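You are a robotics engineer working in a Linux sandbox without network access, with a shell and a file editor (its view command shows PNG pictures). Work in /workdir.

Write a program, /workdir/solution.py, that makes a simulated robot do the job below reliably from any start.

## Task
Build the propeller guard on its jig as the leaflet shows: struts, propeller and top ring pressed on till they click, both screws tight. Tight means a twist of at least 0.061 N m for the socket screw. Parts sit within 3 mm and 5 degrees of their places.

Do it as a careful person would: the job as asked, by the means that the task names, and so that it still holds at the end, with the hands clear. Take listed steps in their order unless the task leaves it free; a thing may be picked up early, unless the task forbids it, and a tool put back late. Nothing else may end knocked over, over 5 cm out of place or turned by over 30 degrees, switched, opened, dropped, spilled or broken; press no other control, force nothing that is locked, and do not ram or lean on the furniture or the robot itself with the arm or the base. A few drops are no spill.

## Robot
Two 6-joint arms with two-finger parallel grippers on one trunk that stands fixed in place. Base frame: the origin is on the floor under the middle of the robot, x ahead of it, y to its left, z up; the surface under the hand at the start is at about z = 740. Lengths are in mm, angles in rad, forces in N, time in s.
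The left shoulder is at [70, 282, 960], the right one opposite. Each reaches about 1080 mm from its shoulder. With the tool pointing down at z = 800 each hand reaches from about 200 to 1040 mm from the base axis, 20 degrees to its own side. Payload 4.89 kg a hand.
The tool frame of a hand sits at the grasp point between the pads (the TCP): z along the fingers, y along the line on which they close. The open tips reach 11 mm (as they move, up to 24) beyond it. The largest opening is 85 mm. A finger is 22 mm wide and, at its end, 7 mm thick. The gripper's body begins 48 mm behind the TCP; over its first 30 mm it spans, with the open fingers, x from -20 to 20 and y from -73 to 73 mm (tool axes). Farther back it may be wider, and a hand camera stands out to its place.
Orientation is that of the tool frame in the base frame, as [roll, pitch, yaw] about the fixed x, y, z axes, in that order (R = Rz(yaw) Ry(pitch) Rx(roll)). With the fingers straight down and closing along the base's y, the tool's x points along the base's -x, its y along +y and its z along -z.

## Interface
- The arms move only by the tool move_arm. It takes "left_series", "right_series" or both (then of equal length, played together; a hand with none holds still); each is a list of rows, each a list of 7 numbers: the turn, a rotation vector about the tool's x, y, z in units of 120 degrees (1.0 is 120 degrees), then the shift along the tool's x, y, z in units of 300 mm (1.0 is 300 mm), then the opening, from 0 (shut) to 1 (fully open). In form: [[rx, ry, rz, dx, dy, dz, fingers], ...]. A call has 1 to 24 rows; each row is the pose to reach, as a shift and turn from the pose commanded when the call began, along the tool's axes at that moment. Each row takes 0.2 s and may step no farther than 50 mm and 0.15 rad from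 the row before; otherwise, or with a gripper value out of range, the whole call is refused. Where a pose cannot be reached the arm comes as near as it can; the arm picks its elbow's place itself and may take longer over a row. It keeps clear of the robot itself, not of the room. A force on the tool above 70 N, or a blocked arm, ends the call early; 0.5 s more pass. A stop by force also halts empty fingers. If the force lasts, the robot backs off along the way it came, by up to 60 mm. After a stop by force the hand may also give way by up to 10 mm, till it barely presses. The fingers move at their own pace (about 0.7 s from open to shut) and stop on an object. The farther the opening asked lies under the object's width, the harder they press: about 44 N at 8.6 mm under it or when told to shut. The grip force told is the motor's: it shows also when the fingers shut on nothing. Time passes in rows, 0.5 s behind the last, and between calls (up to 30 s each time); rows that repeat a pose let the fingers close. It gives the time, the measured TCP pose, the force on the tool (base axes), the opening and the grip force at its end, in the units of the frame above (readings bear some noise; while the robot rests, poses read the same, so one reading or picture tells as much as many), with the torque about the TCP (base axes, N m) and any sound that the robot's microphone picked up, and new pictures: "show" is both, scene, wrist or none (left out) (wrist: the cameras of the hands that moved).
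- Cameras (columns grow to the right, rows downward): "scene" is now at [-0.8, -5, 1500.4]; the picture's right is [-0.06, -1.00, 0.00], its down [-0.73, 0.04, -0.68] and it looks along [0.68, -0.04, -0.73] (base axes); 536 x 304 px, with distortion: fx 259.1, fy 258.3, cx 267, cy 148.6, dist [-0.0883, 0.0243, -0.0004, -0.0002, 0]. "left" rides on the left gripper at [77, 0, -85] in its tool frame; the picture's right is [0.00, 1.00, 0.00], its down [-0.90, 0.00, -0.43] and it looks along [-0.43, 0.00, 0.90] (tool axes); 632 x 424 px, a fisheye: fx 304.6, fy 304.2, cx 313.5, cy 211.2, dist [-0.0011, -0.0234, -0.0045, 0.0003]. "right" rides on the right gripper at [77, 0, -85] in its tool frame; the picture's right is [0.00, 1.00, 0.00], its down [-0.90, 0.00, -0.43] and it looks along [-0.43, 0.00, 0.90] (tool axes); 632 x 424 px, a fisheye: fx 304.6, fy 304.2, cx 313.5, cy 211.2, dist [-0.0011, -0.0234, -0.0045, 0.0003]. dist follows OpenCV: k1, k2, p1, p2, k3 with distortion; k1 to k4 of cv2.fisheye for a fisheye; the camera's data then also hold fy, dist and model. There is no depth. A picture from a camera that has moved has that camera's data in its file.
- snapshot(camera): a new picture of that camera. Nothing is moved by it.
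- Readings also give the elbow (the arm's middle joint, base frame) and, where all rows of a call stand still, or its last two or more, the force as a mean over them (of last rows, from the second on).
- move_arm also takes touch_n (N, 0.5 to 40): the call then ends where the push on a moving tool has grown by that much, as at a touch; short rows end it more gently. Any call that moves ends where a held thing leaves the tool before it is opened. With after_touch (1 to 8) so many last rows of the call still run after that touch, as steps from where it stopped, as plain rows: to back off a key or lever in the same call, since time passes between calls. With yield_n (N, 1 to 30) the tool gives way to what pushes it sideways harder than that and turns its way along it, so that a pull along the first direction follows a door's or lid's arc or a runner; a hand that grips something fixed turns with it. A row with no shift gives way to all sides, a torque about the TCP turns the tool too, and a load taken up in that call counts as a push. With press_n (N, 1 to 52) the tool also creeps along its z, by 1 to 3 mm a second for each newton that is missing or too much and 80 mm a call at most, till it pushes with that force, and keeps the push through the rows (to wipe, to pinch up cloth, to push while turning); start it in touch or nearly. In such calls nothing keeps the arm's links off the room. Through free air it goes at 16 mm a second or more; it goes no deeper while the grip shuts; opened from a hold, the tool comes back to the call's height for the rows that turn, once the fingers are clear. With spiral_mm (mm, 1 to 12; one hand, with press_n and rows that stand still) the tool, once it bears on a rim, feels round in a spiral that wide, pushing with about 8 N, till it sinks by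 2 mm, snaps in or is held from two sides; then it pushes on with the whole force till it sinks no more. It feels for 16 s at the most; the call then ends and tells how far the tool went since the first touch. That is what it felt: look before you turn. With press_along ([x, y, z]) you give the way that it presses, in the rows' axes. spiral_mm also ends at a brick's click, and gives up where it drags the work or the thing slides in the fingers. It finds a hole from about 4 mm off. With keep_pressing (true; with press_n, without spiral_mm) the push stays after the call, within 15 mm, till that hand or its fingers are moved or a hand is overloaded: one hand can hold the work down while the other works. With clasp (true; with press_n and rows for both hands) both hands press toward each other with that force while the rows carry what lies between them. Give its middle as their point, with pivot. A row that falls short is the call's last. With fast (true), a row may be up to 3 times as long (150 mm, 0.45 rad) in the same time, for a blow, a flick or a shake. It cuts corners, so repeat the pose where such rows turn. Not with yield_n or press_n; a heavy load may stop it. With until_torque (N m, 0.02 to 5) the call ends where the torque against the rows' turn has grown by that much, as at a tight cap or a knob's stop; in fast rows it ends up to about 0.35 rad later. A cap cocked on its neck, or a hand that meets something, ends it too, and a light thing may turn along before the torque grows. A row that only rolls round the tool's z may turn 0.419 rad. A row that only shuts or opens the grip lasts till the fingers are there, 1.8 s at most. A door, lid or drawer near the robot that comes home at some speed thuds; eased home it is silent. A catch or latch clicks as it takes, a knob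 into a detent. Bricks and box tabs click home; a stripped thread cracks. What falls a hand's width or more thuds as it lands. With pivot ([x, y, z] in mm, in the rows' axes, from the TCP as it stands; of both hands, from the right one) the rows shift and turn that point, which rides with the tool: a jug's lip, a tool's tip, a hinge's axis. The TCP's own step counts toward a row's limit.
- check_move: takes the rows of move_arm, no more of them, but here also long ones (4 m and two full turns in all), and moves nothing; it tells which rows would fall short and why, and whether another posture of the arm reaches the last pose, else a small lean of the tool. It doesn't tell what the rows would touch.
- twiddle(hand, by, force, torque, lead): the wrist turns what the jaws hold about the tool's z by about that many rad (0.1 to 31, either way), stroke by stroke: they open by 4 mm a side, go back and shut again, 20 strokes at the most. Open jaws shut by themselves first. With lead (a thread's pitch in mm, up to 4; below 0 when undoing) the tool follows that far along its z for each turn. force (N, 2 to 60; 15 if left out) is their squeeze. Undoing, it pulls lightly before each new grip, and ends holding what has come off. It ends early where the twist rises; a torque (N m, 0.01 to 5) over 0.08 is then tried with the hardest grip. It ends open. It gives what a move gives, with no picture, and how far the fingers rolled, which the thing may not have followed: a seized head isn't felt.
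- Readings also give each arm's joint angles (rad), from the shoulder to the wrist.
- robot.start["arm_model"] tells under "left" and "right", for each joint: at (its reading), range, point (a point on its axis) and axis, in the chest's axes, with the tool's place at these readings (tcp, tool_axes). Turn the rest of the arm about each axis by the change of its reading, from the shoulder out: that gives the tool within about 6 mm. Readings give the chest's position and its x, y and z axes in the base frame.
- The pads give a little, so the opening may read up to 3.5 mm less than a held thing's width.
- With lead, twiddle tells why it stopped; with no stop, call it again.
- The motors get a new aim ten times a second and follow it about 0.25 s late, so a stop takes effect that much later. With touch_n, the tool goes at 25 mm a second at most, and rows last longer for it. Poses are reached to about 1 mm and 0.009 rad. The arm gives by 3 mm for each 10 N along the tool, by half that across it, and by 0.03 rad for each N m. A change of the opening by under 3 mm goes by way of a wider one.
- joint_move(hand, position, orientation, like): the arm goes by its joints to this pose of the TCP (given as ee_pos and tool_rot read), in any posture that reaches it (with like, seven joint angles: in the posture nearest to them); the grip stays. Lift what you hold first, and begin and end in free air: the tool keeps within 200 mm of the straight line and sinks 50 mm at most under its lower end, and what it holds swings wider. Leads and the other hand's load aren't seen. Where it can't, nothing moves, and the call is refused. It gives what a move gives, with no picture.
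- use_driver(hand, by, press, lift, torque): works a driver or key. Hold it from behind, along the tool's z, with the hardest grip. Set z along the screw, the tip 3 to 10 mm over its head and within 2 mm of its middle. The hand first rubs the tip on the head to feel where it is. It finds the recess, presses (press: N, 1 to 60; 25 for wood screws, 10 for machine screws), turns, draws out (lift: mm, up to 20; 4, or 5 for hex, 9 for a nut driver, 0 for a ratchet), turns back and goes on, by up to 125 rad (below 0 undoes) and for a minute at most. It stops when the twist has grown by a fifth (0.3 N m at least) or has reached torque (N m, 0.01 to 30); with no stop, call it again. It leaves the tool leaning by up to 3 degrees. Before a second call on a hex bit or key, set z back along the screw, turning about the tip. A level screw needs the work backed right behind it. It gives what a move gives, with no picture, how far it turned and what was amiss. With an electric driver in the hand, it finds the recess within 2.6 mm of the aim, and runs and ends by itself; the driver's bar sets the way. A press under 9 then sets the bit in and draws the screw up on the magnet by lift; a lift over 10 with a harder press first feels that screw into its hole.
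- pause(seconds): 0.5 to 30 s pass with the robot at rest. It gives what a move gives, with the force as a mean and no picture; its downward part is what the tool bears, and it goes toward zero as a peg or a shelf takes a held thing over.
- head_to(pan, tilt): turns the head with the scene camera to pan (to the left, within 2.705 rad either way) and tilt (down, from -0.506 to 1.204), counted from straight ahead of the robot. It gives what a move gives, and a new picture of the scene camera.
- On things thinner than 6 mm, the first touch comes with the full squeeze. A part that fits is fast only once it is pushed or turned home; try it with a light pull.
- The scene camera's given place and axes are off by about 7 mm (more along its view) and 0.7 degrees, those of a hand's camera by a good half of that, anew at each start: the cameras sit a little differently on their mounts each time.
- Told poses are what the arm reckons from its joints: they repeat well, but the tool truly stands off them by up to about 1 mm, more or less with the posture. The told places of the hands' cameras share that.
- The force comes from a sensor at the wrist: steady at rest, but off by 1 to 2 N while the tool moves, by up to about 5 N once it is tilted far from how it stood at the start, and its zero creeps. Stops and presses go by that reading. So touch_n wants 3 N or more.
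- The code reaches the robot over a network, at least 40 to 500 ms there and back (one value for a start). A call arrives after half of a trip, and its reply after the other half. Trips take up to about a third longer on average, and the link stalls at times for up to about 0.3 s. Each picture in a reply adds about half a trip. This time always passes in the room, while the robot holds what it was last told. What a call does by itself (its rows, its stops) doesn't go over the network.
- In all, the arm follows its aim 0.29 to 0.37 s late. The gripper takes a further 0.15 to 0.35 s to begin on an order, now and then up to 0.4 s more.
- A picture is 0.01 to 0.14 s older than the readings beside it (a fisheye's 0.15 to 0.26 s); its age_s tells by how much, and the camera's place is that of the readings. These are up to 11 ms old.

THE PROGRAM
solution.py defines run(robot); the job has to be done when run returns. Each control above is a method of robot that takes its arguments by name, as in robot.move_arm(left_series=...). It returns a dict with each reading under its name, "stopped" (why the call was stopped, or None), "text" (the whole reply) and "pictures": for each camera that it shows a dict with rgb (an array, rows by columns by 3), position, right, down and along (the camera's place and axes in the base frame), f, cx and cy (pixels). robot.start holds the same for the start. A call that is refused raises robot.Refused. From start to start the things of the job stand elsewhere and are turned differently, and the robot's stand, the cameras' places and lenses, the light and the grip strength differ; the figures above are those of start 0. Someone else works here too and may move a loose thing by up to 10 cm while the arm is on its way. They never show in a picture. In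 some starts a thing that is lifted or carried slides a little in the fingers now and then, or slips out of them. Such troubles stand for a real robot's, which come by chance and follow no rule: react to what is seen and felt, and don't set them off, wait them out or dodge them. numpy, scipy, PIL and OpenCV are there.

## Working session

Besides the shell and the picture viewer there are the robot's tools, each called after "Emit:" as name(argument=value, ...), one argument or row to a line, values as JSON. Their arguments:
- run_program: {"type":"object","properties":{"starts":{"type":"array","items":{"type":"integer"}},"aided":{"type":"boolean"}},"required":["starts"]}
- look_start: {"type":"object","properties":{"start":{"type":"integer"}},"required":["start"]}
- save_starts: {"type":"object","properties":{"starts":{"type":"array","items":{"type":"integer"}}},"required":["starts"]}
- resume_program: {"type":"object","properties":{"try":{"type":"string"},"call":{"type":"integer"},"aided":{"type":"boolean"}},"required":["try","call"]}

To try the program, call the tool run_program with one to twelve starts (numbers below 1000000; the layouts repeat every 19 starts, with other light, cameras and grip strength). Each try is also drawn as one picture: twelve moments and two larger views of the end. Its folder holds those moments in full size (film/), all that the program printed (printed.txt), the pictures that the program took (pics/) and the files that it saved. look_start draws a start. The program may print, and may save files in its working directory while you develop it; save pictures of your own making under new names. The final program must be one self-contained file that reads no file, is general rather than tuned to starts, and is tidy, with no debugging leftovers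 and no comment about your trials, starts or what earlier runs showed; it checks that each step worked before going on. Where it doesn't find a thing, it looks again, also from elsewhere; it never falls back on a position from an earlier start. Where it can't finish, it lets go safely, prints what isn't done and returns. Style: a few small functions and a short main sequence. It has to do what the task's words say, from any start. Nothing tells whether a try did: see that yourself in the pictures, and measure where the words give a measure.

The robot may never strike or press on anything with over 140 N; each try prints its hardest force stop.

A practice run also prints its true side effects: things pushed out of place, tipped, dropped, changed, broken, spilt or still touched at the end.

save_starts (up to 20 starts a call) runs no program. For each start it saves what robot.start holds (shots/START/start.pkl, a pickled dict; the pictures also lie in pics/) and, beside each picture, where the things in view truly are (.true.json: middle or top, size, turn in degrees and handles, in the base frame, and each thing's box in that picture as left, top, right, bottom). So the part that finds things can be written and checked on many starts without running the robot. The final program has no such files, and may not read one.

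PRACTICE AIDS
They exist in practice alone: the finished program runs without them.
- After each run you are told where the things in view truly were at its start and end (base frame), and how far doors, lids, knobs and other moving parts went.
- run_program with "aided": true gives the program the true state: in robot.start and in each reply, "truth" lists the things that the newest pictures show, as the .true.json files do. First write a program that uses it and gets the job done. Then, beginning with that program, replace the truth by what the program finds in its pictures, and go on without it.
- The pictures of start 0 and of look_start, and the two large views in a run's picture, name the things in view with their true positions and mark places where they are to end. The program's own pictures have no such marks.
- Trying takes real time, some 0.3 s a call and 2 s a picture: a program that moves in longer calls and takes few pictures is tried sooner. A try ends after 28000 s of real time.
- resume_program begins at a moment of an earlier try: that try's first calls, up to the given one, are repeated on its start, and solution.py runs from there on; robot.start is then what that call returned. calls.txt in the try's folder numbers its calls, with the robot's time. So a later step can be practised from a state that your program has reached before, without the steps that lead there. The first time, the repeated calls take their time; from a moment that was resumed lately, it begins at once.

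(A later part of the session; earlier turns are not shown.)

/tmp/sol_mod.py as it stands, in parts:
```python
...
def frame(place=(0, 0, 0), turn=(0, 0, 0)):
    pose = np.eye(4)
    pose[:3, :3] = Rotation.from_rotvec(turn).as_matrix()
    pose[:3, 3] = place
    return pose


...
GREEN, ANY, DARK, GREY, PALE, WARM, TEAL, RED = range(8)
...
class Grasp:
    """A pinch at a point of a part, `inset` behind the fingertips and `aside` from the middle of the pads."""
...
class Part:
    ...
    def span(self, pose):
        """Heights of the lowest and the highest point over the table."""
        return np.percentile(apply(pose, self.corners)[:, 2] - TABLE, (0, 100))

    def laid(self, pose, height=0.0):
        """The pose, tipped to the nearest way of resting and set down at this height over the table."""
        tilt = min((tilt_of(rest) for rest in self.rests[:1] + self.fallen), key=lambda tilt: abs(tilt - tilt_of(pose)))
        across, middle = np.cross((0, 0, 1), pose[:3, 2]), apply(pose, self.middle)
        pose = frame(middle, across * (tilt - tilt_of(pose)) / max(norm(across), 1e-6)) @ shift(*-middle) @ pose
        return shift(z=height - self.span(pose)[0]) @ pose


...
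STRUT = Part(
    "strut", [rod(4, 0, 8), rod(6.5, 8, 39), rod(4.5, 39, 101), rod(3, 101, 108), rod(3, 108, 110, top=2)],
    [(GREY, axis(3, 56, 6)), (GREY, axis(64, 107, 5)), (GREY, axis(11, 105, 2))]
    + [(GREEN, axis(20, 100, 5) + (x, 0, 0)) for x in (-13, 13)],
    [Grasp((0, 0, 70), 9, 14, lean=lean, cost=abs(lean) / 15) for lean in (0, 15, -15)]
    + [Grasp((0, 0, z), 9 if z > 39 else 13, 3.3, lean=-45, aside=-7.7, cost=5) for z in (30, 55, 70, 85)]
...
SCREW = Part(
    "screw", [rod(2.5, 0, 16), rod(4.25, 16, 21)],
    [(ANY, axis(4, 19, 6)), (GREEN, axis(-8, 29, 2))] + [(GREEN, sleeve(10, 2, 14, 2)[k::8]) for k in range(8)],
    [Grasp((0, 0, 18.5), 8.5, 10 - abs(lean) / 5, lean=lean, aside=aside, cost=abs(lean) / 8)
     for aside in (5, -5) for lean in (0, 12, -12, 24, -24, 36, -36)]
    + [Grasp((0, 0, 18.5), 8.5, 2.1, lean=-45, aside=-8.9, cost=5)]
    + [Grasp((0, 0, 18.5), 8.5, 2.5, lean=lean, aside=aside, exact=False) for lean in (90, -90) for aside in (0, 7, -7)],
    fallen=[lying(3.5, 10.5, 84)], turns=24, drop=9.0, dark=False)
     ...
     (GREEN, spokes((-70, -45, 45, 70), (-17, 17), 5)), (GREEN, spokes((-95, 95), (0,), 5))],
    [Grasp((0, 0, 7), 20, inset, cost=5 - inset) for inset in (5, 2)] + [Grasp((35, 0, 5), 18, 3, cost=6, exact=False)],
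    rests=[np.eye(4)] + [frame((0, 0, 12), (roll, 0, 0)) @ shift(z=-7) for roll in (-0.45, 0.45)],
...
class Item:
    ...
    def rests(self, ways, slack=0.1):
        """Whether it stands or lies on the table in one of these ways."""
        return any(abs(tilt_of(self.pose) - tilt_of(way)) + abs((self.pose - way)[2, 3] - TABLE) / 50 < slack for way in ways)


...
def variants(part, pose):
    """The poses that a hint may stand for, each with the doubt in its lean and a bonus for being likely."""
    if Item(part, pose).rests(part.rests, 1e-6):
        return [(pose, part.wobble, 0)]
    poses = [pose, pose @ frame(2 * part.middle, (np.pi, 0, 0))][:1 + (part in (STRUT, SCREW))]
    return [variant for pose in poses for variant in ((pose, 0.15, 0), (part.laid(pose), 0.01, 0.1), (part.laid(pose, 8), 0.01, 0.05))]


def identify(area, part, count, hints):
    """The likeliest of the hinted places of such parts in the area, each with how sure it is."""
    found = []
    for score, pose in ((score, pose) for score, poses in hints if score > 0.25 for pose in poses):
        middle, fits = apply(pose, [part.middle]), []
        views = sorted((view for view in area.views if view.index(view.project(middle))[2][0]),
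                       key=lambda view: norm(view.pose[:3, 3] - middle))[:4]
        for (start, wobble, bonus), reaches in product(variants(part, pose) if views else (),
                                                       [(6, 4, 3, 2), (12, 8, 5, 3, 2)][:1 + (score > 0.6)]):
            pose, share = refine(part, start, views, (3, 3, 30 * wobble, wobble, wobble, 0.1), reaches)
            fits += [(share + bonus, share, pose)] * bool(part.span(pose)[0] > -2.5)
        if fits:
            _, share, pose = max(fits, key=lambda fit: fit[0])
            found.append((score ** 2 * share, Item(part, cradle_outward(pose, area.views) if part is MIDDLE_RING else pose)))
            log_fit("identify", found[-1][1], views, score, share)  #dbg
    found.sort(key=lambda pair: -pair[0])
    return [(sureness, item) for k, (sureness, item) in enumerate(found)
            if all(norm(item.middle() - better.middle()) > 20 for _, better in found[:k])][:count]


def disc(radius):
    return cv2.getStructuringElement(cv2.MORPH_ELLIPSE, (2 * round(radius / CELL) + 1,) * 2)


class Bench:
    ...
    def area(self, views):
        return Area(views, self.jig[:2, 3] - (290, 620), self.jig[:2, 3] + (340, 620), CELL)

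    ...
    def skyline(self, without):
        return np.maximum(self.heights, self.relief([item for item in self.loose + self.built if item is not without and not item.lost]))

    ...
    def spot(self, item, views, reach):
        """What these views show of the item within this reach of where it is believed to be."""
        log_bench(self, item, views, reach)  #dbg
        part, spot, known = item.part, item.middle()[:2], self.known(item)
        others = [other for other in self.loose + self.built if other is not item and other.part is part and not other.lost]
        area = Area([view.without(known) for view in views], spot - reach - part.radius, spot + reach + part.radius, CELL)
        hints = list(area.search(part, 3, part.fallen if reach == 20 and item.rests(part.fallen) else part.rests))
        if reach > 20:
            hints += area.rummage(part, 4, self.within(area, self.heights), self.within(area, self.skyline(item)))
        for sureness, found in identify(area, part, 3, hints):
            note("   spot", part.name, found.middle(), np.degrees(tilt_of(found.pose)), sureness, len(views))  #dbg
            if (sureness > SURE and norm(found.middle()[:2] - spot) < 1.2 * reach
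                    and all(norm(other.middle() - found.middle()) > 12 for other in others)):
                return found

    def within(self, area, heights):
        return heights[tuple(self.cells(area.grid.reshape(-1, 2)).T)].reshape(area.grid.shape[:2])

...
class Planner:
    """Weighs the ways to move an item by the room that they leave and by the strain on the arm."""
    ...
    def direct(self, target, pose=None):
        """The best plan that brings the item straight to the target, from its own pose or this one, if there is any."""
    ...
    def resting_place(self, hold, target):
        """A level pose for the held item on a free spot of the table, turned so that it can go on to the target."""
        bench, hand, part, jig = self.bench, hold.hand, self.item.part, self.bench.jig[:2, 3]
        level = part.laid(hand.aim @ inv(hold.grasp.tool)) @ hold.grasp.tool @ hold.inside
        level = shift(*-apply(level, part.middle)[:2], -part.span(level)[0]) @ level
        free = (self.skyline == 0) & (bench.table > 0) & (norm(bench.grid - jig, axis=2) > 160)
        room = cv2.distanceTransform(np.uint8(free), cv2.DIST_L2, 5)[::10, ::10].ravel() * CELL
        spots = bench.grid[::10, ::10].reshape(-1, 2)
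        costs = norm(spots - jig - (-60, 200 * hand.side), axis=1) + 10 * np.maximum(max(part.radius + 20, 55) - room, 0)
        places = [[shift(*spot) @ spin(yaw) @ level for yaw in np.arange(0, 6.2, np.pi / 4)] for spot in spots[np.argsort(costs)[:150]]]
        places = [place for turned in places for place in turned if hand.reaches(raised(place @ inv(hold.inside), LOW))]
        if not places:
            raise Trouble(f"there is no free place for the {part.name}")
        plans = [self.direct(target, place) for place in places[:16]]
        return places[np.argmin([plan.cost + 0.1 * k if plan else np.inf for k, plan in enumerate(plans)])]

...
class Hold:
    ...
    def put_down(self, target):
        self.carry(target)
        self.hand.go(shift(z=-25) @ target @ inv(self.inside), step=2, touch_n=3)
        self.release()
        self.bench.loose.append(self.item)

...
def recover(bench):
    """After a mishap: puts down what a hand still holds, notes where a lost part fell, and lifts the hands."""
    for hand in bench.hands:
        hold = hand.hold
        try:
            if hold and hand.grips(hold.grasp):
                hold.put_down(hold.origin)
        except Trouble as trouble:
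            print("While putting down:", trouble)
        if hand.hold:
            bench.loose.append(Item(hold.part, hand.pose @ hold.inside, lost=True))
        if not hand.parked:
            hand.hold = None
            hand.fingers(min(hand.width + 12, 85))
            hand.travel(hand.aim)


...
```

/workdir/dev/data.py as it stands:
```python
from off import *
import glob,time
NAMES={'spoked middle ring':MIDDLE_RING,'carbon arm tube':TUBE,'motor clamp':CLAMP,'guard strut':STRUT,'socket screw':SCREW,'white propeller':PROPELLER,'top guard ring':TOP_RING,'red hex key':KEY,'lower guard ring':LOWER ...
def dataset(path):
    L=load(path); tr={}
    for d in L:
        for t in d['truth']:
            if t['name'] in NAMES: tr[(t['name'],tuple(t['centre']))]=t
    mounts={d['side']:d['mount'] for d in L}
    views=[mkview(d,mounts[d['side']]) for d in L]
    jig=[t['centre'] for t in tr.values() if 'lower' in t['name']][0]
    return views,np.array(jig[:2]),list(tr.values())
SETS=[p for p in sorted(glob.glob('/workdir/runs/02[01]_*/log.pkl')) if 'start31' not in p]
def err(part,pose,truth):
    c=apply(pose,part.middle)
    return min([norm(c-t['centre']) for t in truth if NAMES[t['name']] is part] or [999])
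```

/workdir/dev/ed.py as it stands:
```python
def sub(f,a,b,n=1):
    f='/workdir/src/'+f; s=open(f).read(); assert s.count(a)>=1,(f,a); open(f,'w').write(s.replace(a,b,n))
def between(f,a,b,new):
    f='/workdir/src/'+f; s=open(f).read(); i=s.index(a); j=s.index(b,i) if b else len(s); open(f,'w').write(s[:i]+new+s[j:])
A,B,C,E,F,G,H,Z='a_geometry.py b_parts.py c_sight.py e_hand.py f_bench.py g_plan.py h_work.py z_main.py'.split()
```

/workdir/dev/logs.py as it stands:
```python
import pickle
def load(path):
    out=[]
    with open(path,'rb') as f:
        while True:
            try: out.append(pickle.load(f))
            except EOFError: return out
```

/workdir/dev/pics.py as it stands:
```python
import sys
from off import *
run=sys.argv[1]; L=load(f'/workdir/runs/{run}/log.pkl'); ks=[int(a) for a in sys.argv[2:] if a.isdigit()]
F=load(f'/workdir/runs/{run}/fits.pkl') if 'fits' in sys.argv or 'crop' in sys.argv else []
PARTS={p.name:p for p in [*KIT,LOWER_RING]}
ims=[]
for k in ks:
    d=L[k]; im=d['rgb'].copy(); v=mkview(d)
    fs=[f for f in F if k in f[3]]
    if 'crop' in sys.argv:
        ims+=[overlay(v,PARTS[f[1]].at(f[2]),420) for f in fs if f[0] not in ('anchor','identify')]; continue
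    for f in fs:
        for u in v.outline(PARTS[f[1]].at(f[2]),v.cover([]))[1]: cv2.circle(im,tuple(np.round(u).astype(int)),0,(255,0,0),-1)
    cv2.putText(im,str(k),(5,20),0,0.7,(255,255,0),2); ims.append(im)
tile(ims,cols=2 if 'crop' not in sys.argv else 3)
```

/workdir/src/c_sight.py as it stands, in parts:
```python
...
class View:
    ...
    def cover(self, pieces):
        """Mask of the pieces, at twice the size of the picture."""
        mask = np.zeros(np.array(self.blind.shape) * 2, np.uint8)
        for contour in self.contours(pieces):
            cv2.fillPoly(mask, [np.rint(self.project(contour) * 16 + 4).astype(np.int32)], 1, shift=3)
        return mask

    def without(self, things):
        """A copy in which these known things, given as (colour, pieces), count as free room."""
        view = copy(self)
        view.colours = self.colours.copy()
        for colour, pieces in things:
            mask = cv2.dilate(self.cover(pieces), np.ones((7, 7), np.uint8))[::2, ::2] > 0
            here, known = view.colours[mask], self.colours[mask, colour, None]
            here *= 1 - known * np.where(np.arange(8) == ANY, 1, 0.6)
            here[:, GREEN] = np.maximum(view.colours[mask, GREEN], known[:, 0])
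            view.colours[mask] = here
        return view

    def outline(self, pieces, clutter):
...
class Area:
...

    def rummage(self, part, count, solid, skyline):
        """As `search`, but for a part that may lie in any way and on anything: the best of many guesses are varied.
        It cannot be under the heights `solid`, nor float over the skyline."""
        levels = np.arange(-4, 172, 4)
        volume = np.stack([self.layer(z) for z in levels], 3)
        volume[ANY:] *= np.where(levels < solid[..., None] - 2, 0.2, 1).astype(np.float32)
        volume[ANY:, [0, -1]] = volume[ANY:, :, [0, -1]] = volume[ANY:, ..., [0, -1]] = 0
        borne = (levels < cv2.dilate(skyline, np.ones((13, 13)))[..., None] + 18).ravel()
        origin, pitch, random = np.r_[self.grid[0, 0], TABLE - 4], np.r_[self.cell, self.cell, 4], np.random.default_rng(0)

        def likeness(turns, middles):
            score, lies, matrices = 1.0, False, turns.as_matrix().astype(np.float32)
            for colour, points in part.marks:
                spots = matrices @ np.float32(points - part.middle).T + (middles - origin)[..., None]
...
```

```bash
cd /workdir && grep -v -E "anchor|cradle" runs/031_start26/notes.txt | cut -c1-150 | sed -n '15,400p' | grep -v -E "^\[[0-9]+\] (take|grip) strut" | head -230
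```

```text
[36]    spot strut [492.58 172.69 802.26] 0.21 0.33 2
[36] plan strut right 0.03 (0, 0, 70) 0 0.21 0.0
[37] DROP 3 strut 0.5 [ 41.06  60.94 216.7 ]
[37] TROUBLE dropped on purpose
[41]    spot strut [691.55   5.96 754.42] 79.13 0.58 4
[41] plan strut right 14.41 (0, 0, 30) -45 34.14 45.0
[43] held strut [763.3 -99.7 827. ] 0.49 0.49 0.58 [-0.11  0.33 -0.27] [ 0.12 -0.02 -3.15]
[43] touch strut True 5.61 [-0.6  0.   0.4] 
[43] stopped: stopped in row 8 (right hand): it sank and bears again, or is held from two sides; the commanded pose is now the measured one
[43] pressed -0.06 [-0.7 -0.4  2.5] heard: snap stopped in row 8 (right hand): it sank and bears again, or is held from two sides; the commanded pose 
[45]    spot strut [492.78 217.78 802.17] 0.31 0.29 2
[45] plan strut right 0.03 (0, 0, 70) 0 0.31 0.0
[47] held strut [ 562.  -100.6  827.7] 0.76 0.76 0.68 [-0.01  0.37 -0.18] [-0.62  0.09 -0.16]
[47] touch strut True 0.48 [ 0.1  0.3 -0.4] heard: snap
[49]    spot strut [492.64 262.56 802.14] 0.17 0.34 2
[49] plan strut right 0.01 (0, 0, 70) 0 0.17 0.0
[51] held strut [712.7 -11.9 827.7] 0.6 0.6 0.87 [-0.04  0.27  0.07] [ 0.99 -0.47  0.05]
[51] touch strut True 0.23 [-0.2  0.1 -0.5] heard: snap
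[53]    spot strut [492.8  307.59 802.19] 0.3 0.49 2
[53] plan strut right 0.02 (0, 0, 70) 0 0.3 0.0
[54] DROP 6 strut 0.75 [-50.74  87.04 217.4 ]
[54] TROUBLE dropped on purpose
[58]    spot strut [646.99 -46.5  755.88] 94.94 0.5 4
[58] plan strut right 12.69 (0, 0, 30) -45 49.98 45.0
[60] held strut [611.7 -12.6 827.6] 0.41 0.41 0.59 [-0.03 -0.05 -0.12] [-0.13  0.01  3.09]
[60] touch strut True 7.45 [-1.3  0.7  2.4] 
[60] pressed 5.77 [-0.1 -0.2  7.3]  None
[61] held strut [612.5 -12.8 826.1] 0.52 0.52 0.49 [-0.02  0.02  0.05] [-0.08  0.03  1.94]
[61] touch strut True 5.78 [-1.5  0.   2.7] 
[61] pressed -0.24 [-0.9 -0.1  1.3]  None
[62] held strut [611.5 -12.2 827.3] 0.44 0.44 0.45 [-0.    0.94  0.07] [  0.48   0.03 -12.11]
[62] touch strut True 2.4 [-1.1 -0.4  0.9] 
[62] stopped: stopped in row 8 (right hand): it sank and bears again, or is held from two sides; the commanded pose is now the measured one
[62] pressed -9.86 [-0.8 -0.5  3.3]  stopped in row 8 (right hand): it sank and bears again, or is held from two sides; the commanded pose is now the 
[63] held strut [612.3 -12.5 828.5] 0.47 0.47 0.59 [-0.02  0.57 -0.1 ] [  0.47   0.   -11.77]
[63] touch strut False -2.86 [-1.   0.3  1.7] 
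[63] stopped: stopped in row 8 (right hand): it sank and bears again, or is held from two sides; the commanded pose is now the measured one
[63] pressed -10.79 [-1.2 -0.3  3.3]  stopped in row 8 (right hand): it sank and bears again, or is held from two sides; the commanded pose is now the
[64] held strut [612.1 -13.  828. ] 0.43 0.43 0.46 [-0.02  0.56 -0.11] [ 0.37 -0.   -9.21]
[64] touch strut False -2.2 [-1.6  0.3  1.2] 
[64] stopped: stopped in row 8 (right hand): it sank and bears again, or is held from two sides; the commanded pose is now the measured one
[64] pressed -9.29 [-1.4 -0.2  3.7]  stopped in row 8 (right hand): it sank and bears again, or is held from two sides; the commanded pose is now the 
[64] TROUBLE the strut does not go in
[68]    spot strut [648.36 -52.41 755.44] 93.72 0.54 4
[68] plan strut right 11.12 (0, 0, 30) -45 48.76 45.0
[70] held strut [611.6 -13.1 827. ] 0.48 0.48 0.64 [-0.02  0.13 -0.02] [-0.02  0.03  0.35]
[70] touch strut True 8.55 [-1.2  0.3  2.6] 
[70] stopped: stopped in row 8 (right hand): it sank and bears again, or is held from two sides; the commanded pose is now the measured one
[70] pressed -0.34 [-1.9 -0.1  2.3] heard: snap stopped in row 8 (right hand): it sank and bears again, or is held from two sides; the commanded pose 
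[72]    spot middle ring [642.69 155.33 748.03] 0.13 0.84 2
[72] plan middle ring right 0.19 (0, 0, 9) 0 0.13 0.0
[73] take middle ring [642.1 155.2 748.2] 0.89 [-0.57 -0.15  0.21]
[73] grip middle ring 72.0 [-0.2  0.7  0.1] [ 0.03 -0.14 -0.31]
[73] DROP 7 middle ring 0.7 [ -0.04  -0.66 156.2 ]
[73] TROUBLE dropped on purpose
[77]    spot middle ring [660.93 -38.28 761.83] 3.06 0.56 4
[77] plan middle ring right 4.48 (0, 0, 9) -8 11.06 8.0
[78] take middle ring [660.4 -38.7 762.3] 0.55 [-0.47 -0.39  0.43]
[78] grip middle ring 72.0 [-0.2 -0.1 -0.5] [-0.25  0.07 -0.19]
[79] held middle ring [ 661.9 -100.1  880.8] 0.89 0.89 0.9 [0.36 0.51 0.26] [-7.4   1.29 -1.36]
[79] touch middle ring True 0.5 [-0.5  0.8 -0.7] 
[81] shows middle ring [663.3 -99.5 799. ] 0.73 [0.74 0.6  0.49] [-1.73 -0.23 -0.4 ]
[83]    spot tube [451.01  73.92 750.34] 88.68 0.81 2
[83] plan tube right 4.16 (0, 0, -15) -90 1.38 0.0
[84] take tube [450.5  73.9 750.3] 0.78 [-0.5  -0.03 -0.01]
[84] grip tube 16.0 [0.1 0.3 0.2] [ 0.03  0.35 -0.04]
[84] DROP 8 tube 0.1 [-166.64  112.44  165.6 ]
[84] TROUBLE dropped on purpose
[88]    spot tube [535.62 -11.51 750.42] 88.68 0.87 4
[88] plan tube right 2.65 (0, 0, 15) -90 11.9 aside
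[89] take tube [534.7 -11.6 750.4] 0.78 [-0.9  -0.1  -0.07]
[89] grip tube 15.5 [-0.7 -0.1  0.6] [0.05 0.22 0.08]
[91]    spot tube [ 554.12 -617.52  750.42] 88.33 0.76 2
[91] plan tube right 1.35 (0, 0, -15) 90 1.8 0.0
[92] take tube [ 554.2 -617.   750.5] 0.76 [0.04 0.54 0.05]
[92] grip tube 16.0 [-0.6  0.4  0.7] [0.12 0.16 0.08]
[93] held tube [ 661.6 -165.9  831.7] 0.68 0.68 0.75 [-0.15  0.1  -0.28] [ 0.02 -0.01 -0.36]
[93] touch tube True 0.85 [-0.8  0.6  1.2] 
[95] shows tube [ 662.9 -165.3  805.8] 0.71 [0.12 0.8  0.82] [ 4.12 -1.2   1.05]
[97]    spot motor clamp [ 502.12 -318.65  761.37] 0.17 0.58 2
[97] plan motor clamp right 0.3 (0, 0, 23) 0 0.17 0.0
[98] take motor clamp [ 502.  -319.2  761.3] 0.52 [-0.12 -0.54 -0.1 ]
[98] grip motor clamp 34.8 [-0.1  0.6  0.7] [0.41 0.16 0.28]
[98] DROP 9 motor clamp 0.15 [-103.84 -141.16  173.9 ]
[98] TROUBLE dropped on purpose
[102]    spot motor clamp [ 543.45 -265.88  761.44] 0.22 0.69 4
[102] plan motor clamp right 0.22 (0, 0, 23) 0 0.22 0.0
[103] take motor clamp [ 543.8 -266.1  761.4] 0.66 [ 0.34 -0.26 -0.01]
[103] grip motor clamp 34.8 [-0.2 -0.1  0.9] [-0.46  0.1   0.58]
[104] held motor clamp [661.8 -99.2 841.5] 0.67 0.45 0.76 [-0.16  0.66  4.61] [-0.42 -0.28  3.55]
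[104] touch motor clamp True 0.97 [-0.4  0.1 -1.1] 
[106] shows motor clamp [ 662.7 -100.6  827.5] 0.79 [ 0.26 -0.52  0.21] [-4.04 -6.26 -4.37]
[108]    spot screw [ 731.1  -277.11  750.46] 0.05 0.62 2
[108] plan screw right 5.01 (0, 0, 18.5) 0 0.05 0.0
[109] take screw [ 730.6 -276.6  750.4] 0.33 [-0.44  0.55 -0.05]
[109] grip screw 8.0 [-0.6  0.2  0.2] [ 0.02 -0.23 -0.06]
[109] DROP 10 screw -0.1 [  72.86 -176.86  169.4 ]
[109] TROUBLE dropped on purpose
[113]    spot screw [ 792.69 -255.5   743.61] 84.0 0.53 4
[113] no room screw
[115]    spot screw [834.67   3.21 750.46] 0.07 0.41 2
[115] plan screw right 6.92 (0, 0, 18.5) 0 0.07 0.0
[116] take screw [834.5   3.8 750.4] 0.61 [-0.18  0.63 -0.05]
[116] grip screw 8.0 [-0.3  0.6  0.5] [-0.37 -0.38  0.43]
[117] touch screw True 3.42 [-0.5  0.9  1.4] 
[119] shows screw [ 691.8 -100.5  815.5] 0.68 [ 0.27 -0.47  0.02] [ 0.18  0.02 -0.  ]
[121]    spot screw [ 803.2  -243.52  751.66] 84.01 0.09 2
[121]    spot screw [ 805.59 -272.31  743.68] 83.99 0.08 2
[121]    spot screw [ 773.63 -243.38  743.66] 84.01 0.04 2
[123]    spot screw [ 795.62 -288.46  743.63] 84.0 0.47 4
[123] no room screw
[143]    spot screw [ 714.   -187.    855.68] 172.67 0.45 4
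[143] no room screw
[145]    spot screw [ 882.   -442.75  743.64] 84.0 0.13 2
[145]    spot screw [ 884.02 -469.72  743.65] 84.01 0.11 2
[145]    spot screw [ 908.62 -441.27  743.67] 84.01 0.06 2
[147]    spot screw [ 889.13 -455.86  743.66] 84.01 0.32 4
[147] no room screw
[149]    spot screw [ 764.46 -221.86  743.67] 83.98 0.38 2
[149] no room screw
[169]    spot screw [ 770.81 -234.38  743.68] 84.0 0.45 4
[169]    spot screw [ 612.54 -187.85  856.55] 175.13 0.42 4
[169] no room screw
[171]    spot screw [ 764.65 -222.9   743.65] 83.98 0.33 2
[171] no room screw
[173]    spot screw [554.86 -50.07 743.65] 84.0 0.2 2
[173]    spot screw [546.86 -73.05 743.66] 84.0 0.1 2
[173]    spot screw [572.18 -30.6  743.61] 84.01 0.07 2
[175]    spot screw [ 678.36 -123.33  849.57] 146.19 0.4 4
[175] no room screw
[175] FAILED 11 no screw can be found and taken
[177]    spot hex key [ 783.13 -271.77  796.5 ] 0.01 0.68 2
[177] plan hex key right 0.24 (0, 0, 95) 0.0 0.01 0.0
[178] take hex key [ 782.6 -271.8  796.5] 0.59 [-0.51 -0.01 -0.04]
[178] grip hex key 16.0 [1.1 0.7 0.9] [ 0.13 -0.7  -0.62]
[180] held hex key [ 782.9 -271.9  955.3] 0.82 0.82 0.87 [0.08 0.38 0.48] [ 7.11 -8.75  0.35]
[180] DROP key hex key -0.05 [ 119.86 -171.46  251.8 ]
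[180] TROUBLE dropped on purpose
[184]    spot hex key [ 656.02 -240.89  767.67] 86.36 0.26 4
[184] no room hex key
[204]    spot hex key [ 660.09 -287.98  765.19] 86.6 0.18 4
[204]    spot hex key [ 651.04 -272.1   773.8 ] 86.63 0.16 4
[204]    spot hex key [ 654.3  -245.89  766.29] 86.45 0.13 4
[204] inspect failed hex key [ 662.54 -100.14  800.  ]
[206]    spot hex key [ 704.31 -258.6   745.5 ] 86.53 0.09 2
[206]    spot hex key [ 658.85 -234.34  753.48] 86.68 0.07 2
[208]    spot hex key [ 666.69 -247.9   767.48] 86.26 0.18 4
[208]    spot hex key [ 678.12 -250.14  796.51] 0.04 0.03 4
[208]    spot hex key [ 652.27 -249.18  796.49] 0.0 0.01 4
[208] inspect failed hex key [ 645.61 -235.11  745.56]
[228]    spot hex key [ 653.85 -274.17  765.75] 86.59 0.13 4
[228]    spot hex key [ 659.07 -288.86  752.63] 86.53 0.12 4
[228]    spot hex key [ 666.74 -234.52  796.5 ] 0.01 0.03 4
[228] inspect failed hex key [ 662.54 -100.14  800.  ]
[230]    spot hex key [ 705.28 -258.3   753.54] 86.38 0.11 2
[230]    spot hex key [ 654.9  -250.28  745.52] 86.48 0.07 2
[232]    spot hex key [ 678.78 -245.69  793.48] 173.59 0.32 4
[232] no room hex key
[232] FAILED 12 no hex key can be found and taken
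[234]    spot propeller [ 605.54 -383.41  751.95] 3.98 0.96 2
[234] plan propeller right 7.05 (35, 0, 5) 0.0 0.0 aside
[235] take propeller [ 605.5 -382.8  752.2] 0.91 [-0.04  0.62  0.23]
[235] grip propeller 0.0 [-0.3  0.4  1.6] [-0.02  0.04 -0.31]
[235] TROUBLE the fingers missed the propeller
[237]    spot propeller [ 605.21 -383.03  751.21] 4.84 0.95 2
[237] plan propeller right 11.1 (0, 0, 7) 0.0 4.84 0.0
[238] take propeller [ 605.6 -382.8  751.5] 0.78 [0.35 0.27 0.31]
[238] grip propeller 20.0 [-1.   0.5  0.6] [-0.23 -0.11 -0.25]
[238] DROP 12 propeller 0.1 [ -32.14 -161.36  166.4 ]
[238] TROUBLE dropped on purpose
[242]    spot propeller [ 638.18 -335.77  752.52] 7.06 0.93 4
[242] plan propeller right 8.01 (35, 0, 5) 0.0 0.02 aside
[243] take propeller [ 637.8 -335.2  752.7] 0.9 [-0.4   0.6   0.18]
[243] grip propeller 3.5 [-3.2  1.5  8.5] [ 0.11 -0.14 -3.44]
[243] TROUBLE the fingers missed the propeller
[245]    spot propeller [ 639.04 -333.25  752.21] 5.95 0.92 2
[245] plan propeller right 10.51 (35, 0, 5) 0.0 0.01 aside
[246] take propeller [ 639.  -332.7  752.5] 0.88 [-0.03  0.55  0.26]
[246] grip propeller 3.5 [-2.7  1.1  9.5] [-0.39  0.14 -3.93]
[246] TROUBLE the fingers missed the propeller
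[248]    spot propeller [ 640.87 -331.2   751.73] 5.36 0.93 2
[248] plan propeller right 11.14 (0, 0, 7) 0.0 5.36 0.0
[249] take propeller [ 640.9 -330.   752. ] 0.87 [0.04 1.21 0.31]
[249] grip propeller 20.0 [-1.3  0.6  2.2] [ 0.13 -0.59 -0.45]
[250] held propeller [663.2 -99.2 880.6] 0.77 0.77 0.83 [0.15 0.56 0.12] [-0.31  0.43  3.77]
[250] touch propeller True 1.48 [-1.1  1.3  2.2] heard: snap
[252]    spot top ring [ 675.71 -434.61  746.96] 0.28 0.85 2
[252] plan top ring right 5.08 (101, 0, 8.5) 0.0 0.28 0.0
[253] take top ring [ 675.4 -433.8  747.1] 0.94 [-0.29  0.85  0.13]
[253] grip top ring 16.0 [-1.2  1.5  1.4] [0.02 0.2  0.09]
[253] DROP 13 top ring 0.1 [   0.26 -299.86  165.  ]
[253] TROUBLE dropped on purpose
[257]    spot top ring [ 675.09 -399.85  746.98] 0.09 0.87 4
[257] plan top ring right 5.07 (101, 0, 8.5) 0.0 0.09 0.0
[258] take top ring [ 674.2 -399.1  747.1] 0.89 [-0.87  0.72  0.14]
[258] grip top ring 16.0 [-1.3  1.1  1.1] [-0.09  0.15 -0.26]
[259] held top ring [ 662.2 -100.   884.7] 0.79 0.79 0.8 [0.08 0.44 0.56] [2.36 1.72 1.07]
[259] touch top ring True 0.27 [-1.4  1.5  1.5] heard: snap
```

```bash
cd /workdir/dev && python pics.py 031_start26 110 112 180 182 && python - <<'EOF'
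from logs import load
L=load('/workdir/runs/031_start26/log.pkl')
for k in (110,182):
    print(k,[(t['name'][-6:],t['centre'],t['tilt'],t['yaw']) for t in L[k]['truth'] if 'screw' in t['name'] or 'key' in t['name']])
EOF
```

```text
110 [(' screw', [835.0, 4.0, 750.0], 0, 102.0), (' screw', [765.0, -222.0, 743.0], 83, 19.0), ('ex key', [785.0, -272.0, 797.0], 1, -90.0)]
182 [(' screw', [692.0, -101.0, 815.0], 0, 122.0), (' screw', [765.0, -222.0, 743.0], 83, 19.0), ('ex key', [678.0, -251.0, 791.0], 180, -27.0)]
```

View /tmp/m.png

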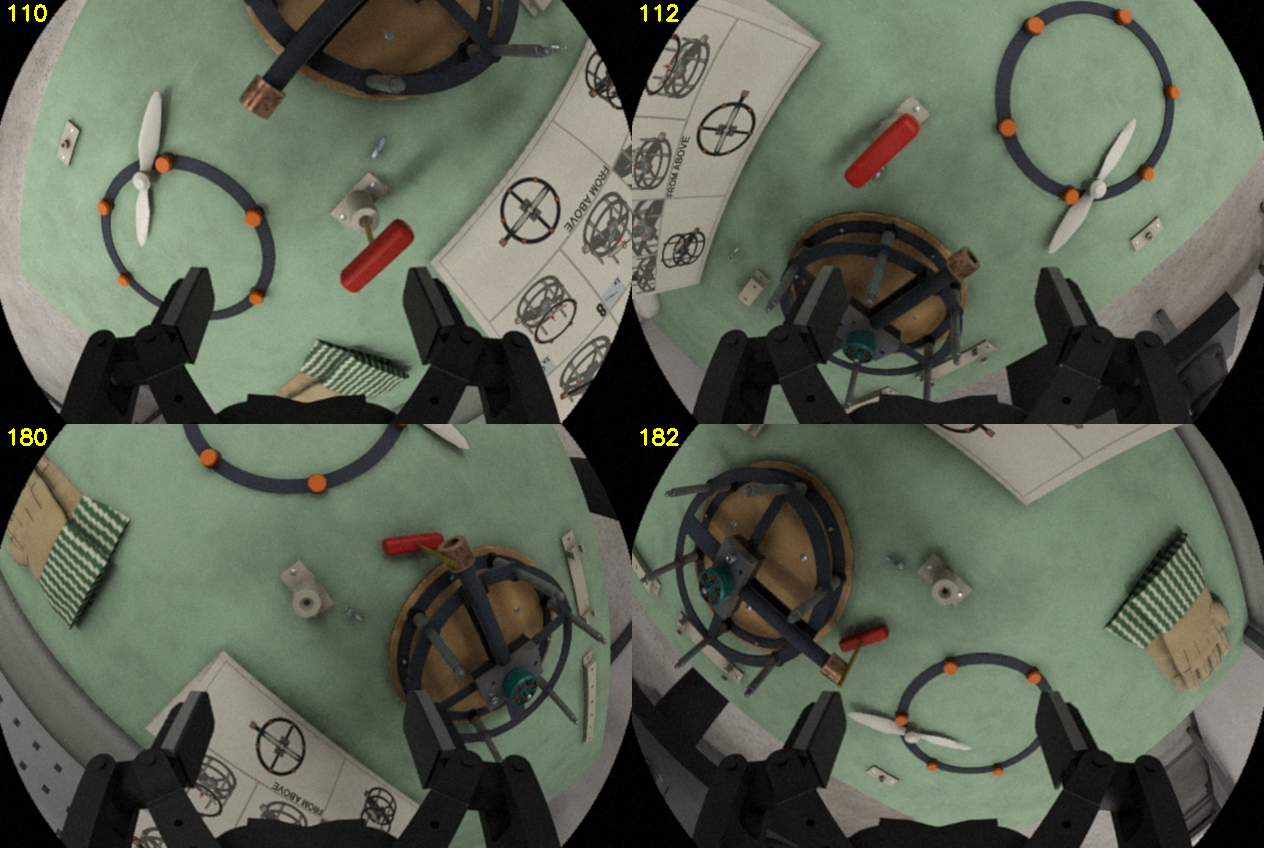

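```bash
cd /workdir/dev && cat > /tmp/e8.py <<'EOF'
from ed import *
between(C,'        for colour, pieces in things:','        return view','''        for colour, pieces in things:
            mask = cv2.dilate(self.cover(pieces), np.ones((11, 11), np.uint8))[::2, ::2] > 0
            here, known = view.colours[mask], self.colours[mask, colour]
            here[:, DARK:] *= 1 - 0.6 * known[:, None]
            here[:, ANY] *= 1 - known if colour == WARM else 0.3
            here[:, GREEN] = np.maximum(here[:, GREEN], known)
            view.colours[mask] = here
''')
sub(F,'''            hints += area.rummage(part, 4, self.within(area, self.heights), self.within(area, self.skyline(item)))''','''            fixtures = cv2.dilate(self.heights * (norm(self.grid - self.jig[:2, 3], axis=2) > 120), disc(2))
            hints += area.rummage(part, 4, self.within(area, fixtures), self.within(area, self.skyline(item)))''')
sub(C,'''def rummage(self, part, count, solid, skyline):''','''def rummage(self, part, count, fixtures, skyline):''')
sub(C,'''It cannot be under the heights `solid`, nor float over the skyline."""''','''It is hardly to be found within the fixtures or high over the skyline; both are maps of heights."""''')
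sub(C,'''np.where(levels < solid[..., None] - 2, 0.2, 1)''','''np.where(levels < (fixtures + 8 * (fixtures > 0))[..., None], 0.2, 1)''')
between(F,'    poses = [pose, pose @ frame(2','\n\ndef identify','''    poses = [pose, pose @ frame(2 * part.middle, (np.pi, 0, 0))][:1 + (part in (STRUT, SCREW))]
    levels = [level for level in (0, 8) if abs(part.span(pose)[0] - level) < 12]
    return [(pose, 0.15, 0) for pose in poses] + [(part.laid(pose, level), 0.01, 0.1) for pose in poses for level in levels]
''')
sub(F,'[(share + bonus, share, pose)] * bool(part.span(pose)[0] > -2.5)','[(share + bonus, share, pose)] * bool(part.span(pose)[0] > -1.2 - 0.01 * part.radius)')
sub(B,'''2.5, lean=lean, aside=aside, exact=False) for lean in (90, -90) for aside in (0, 7, -7)],''','''2.4, lean=lean, aside=aside, exact=False) for lean in (84, -84) for aside in (0, 7, -7)],''')
sub(B,'''[Grasp((0, 0, 7), 20, inset, cost=5 - inset) for inset in (5, 2)] + [Grasp((35, 0, 5), 18, 3, cost=6, exact=False)],''','''[Grasp((0, 0, 7), 20, inset, turn=turn, cost=5 - inset + abs(turn) / 15) for inset in (5, 2) for turn in (0, 18, -18)]
    + [Grasp((0, 0, 11), 20, 2, turn=turn, cost=8, exact=False) for turn in (0, 30, 60, 90, 120, 150)],''')
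sub(H,'''                hold.put_down(hold.origin)
''','''                usual = Item(hold.part, hold.origin).rests(hold.part.rests)
                hold.put_down(hold.origin if usual else Planner(bench, hold.item).resting_place(hold, hold.target))
''')
sub(G,'''        plans = [self.direct(target, place) for place in places[:16]]''','''        plans = [target is not None and self.direct(target, place) for place in places[:16]]''')
EOF
python - < /tmp/e8.py && python t8.py 031_start26 41 58 77 88 102 113 123 143 147 149 169 175 184 232 242; python t8.py 030_start21 33 51 83 86 | grep -v aside
```

```text
== 41 strut [704. -39. 940.] 130
   spot strut [691.63   5.63 754.17] 78.87 0.53 4
   true ([692.0, 6.0, 754.0], 81) t 5.8
   aside (np.float64(8.9), (0, 0, 30), -45)
== 58 strut [612. -13. 941.] 130
   spot strut [646.86 -46.11 756.16] 95.0 0.4 4
   true ([647.0, -47.0, 755.0], 93) t 6.1
   aside (np.float64(4.0), (0, 0, 52), -90)
== 77 middle ring [ 663. -101.  893.] 130
   spot middle ring [660.92 -38.16 759.98] 3.33 0.49 4
   true ([661.0, -38.0, 765.0], 3) t 8.6
   aside (np.float64(4.9), (0, 0, 9), 8)
== 88 tube [506.  24. 897.] 130
   spot tube [535.59 -11.56 750.38] 88.66 0.87 4
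   true ([536.0, -11.0, 750.0], 43) t 5.0
   aside (np.float64(3.5), (0, 0, 15), -90)
== 102 motor clamp [ 559. -241.  907.] 130
   spot motor clamp [ 543.48 -265.86  761.41] 0.2 0.7 4
   true ([544.0, -266.0, 761.0], 0) t 3.8
   aside (np.float64(1.0), (0, 0, 23), 0)
== 113 screw [ 730. -277.  896.] 130
   spot screw [ 764.61 -221.77  743.58] 84.01 0.51 4
   true ([765.0, -222.0, 743.0], 83) t 4.7
   aside None
== 123 screw [ 793. -256.  744.] 130
   spot screw [ 763.82 -223.33  743.67] 84.01 0.34 4
   true ([765.0, -222.0, 743.0], 83) t 5.2
   aside None
== 143 screw [ 663. -100.  759.] 130
   spot screw [ 703.86 -142.86  750.47] 0.07 0.33 4
   true ([692.0, -101.0, 815.0], 0) t 3.1
   aside None
== 147 screw [ 890. -451.  744.] 130
   spot screw [ 886.63 -449.48  743.67] 84.01 0.22 4
   true ([765.0, -222.0, 743.0], 83) t 5.3
   aside None
== 149 screw [ 765. -223.  744.] 20
   spot screw [ 764.46 -221.86  743.67] 83.98 0.38 2
   true ([765.0, -222.0, 743.0], 83) t 0.6
   aside None
== 169 screw [ 663. -100.  759.] 130
   spot screw [ 703.9  -143.23  750.49] 0.01 0.31 4
   true ([692.0, -101.0, 815.0], 0) t 3.1
   aside None
== 175 screw [561. -52. 744.] 130
   spot screw [ 552.73 -146.87  751.15] 174.23 0.24 4
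   true ([692.0, -101.0, 815.0], 0) t 5.0
   aside None
== 184 hex key [ 783. -271.  956.] 130
   spot hex key [ 677.68 -250.86  792.6 ] 179.05 0.58 4
   true ([678.0, -251.0, 791.0], 180) t 3.3
   aside None
== 232 hex key [ 656. -235.  746.] 130
   spot hex key [ 677.88 -250.51  792.93] 179.85 0.32 4
   true ([678.0, -251.0, 791.0], 180) t 3.2
   aside None
== 242 propeller [ 630. -261.  895.] 130
   spot propeller [ 638.23 -335.83  752.41] 6.69 0.93 4
   true ([639.0, -336.0, 751.0], 6) t 5.4
   aside (np.float64(9.0), (0, 0, 11), 0.0)
== 33 strut [443.  33. 940.] 130
   spot strut [496.9   47.24 754.96] 103.27 0.76 4
   true ([497.0, 48.0, 753.0], 101) t 4.9
== 51 strut [509. -77. 940.] 130
   spot strut [ 497.58 -113.32  753.47] 80.26 0.52 4
   true ([502.0, -115.0, 753.0], 81) t 6.2
== 83 strut [ 512. -149.  940.] 130
   spot strut [ 484.78 -116.46  754.01] 91.69 0.33 4
   true ([484.0, -120.0, 757.0], 105) t 6.3
== 86 strut [ 644. -530.  748.] 20
   spot strut [ 644.83 -530.66  745.94] 91.53 0.23 2
   true ([645.0, -530.0, 746.0], 92) t 0.8
```

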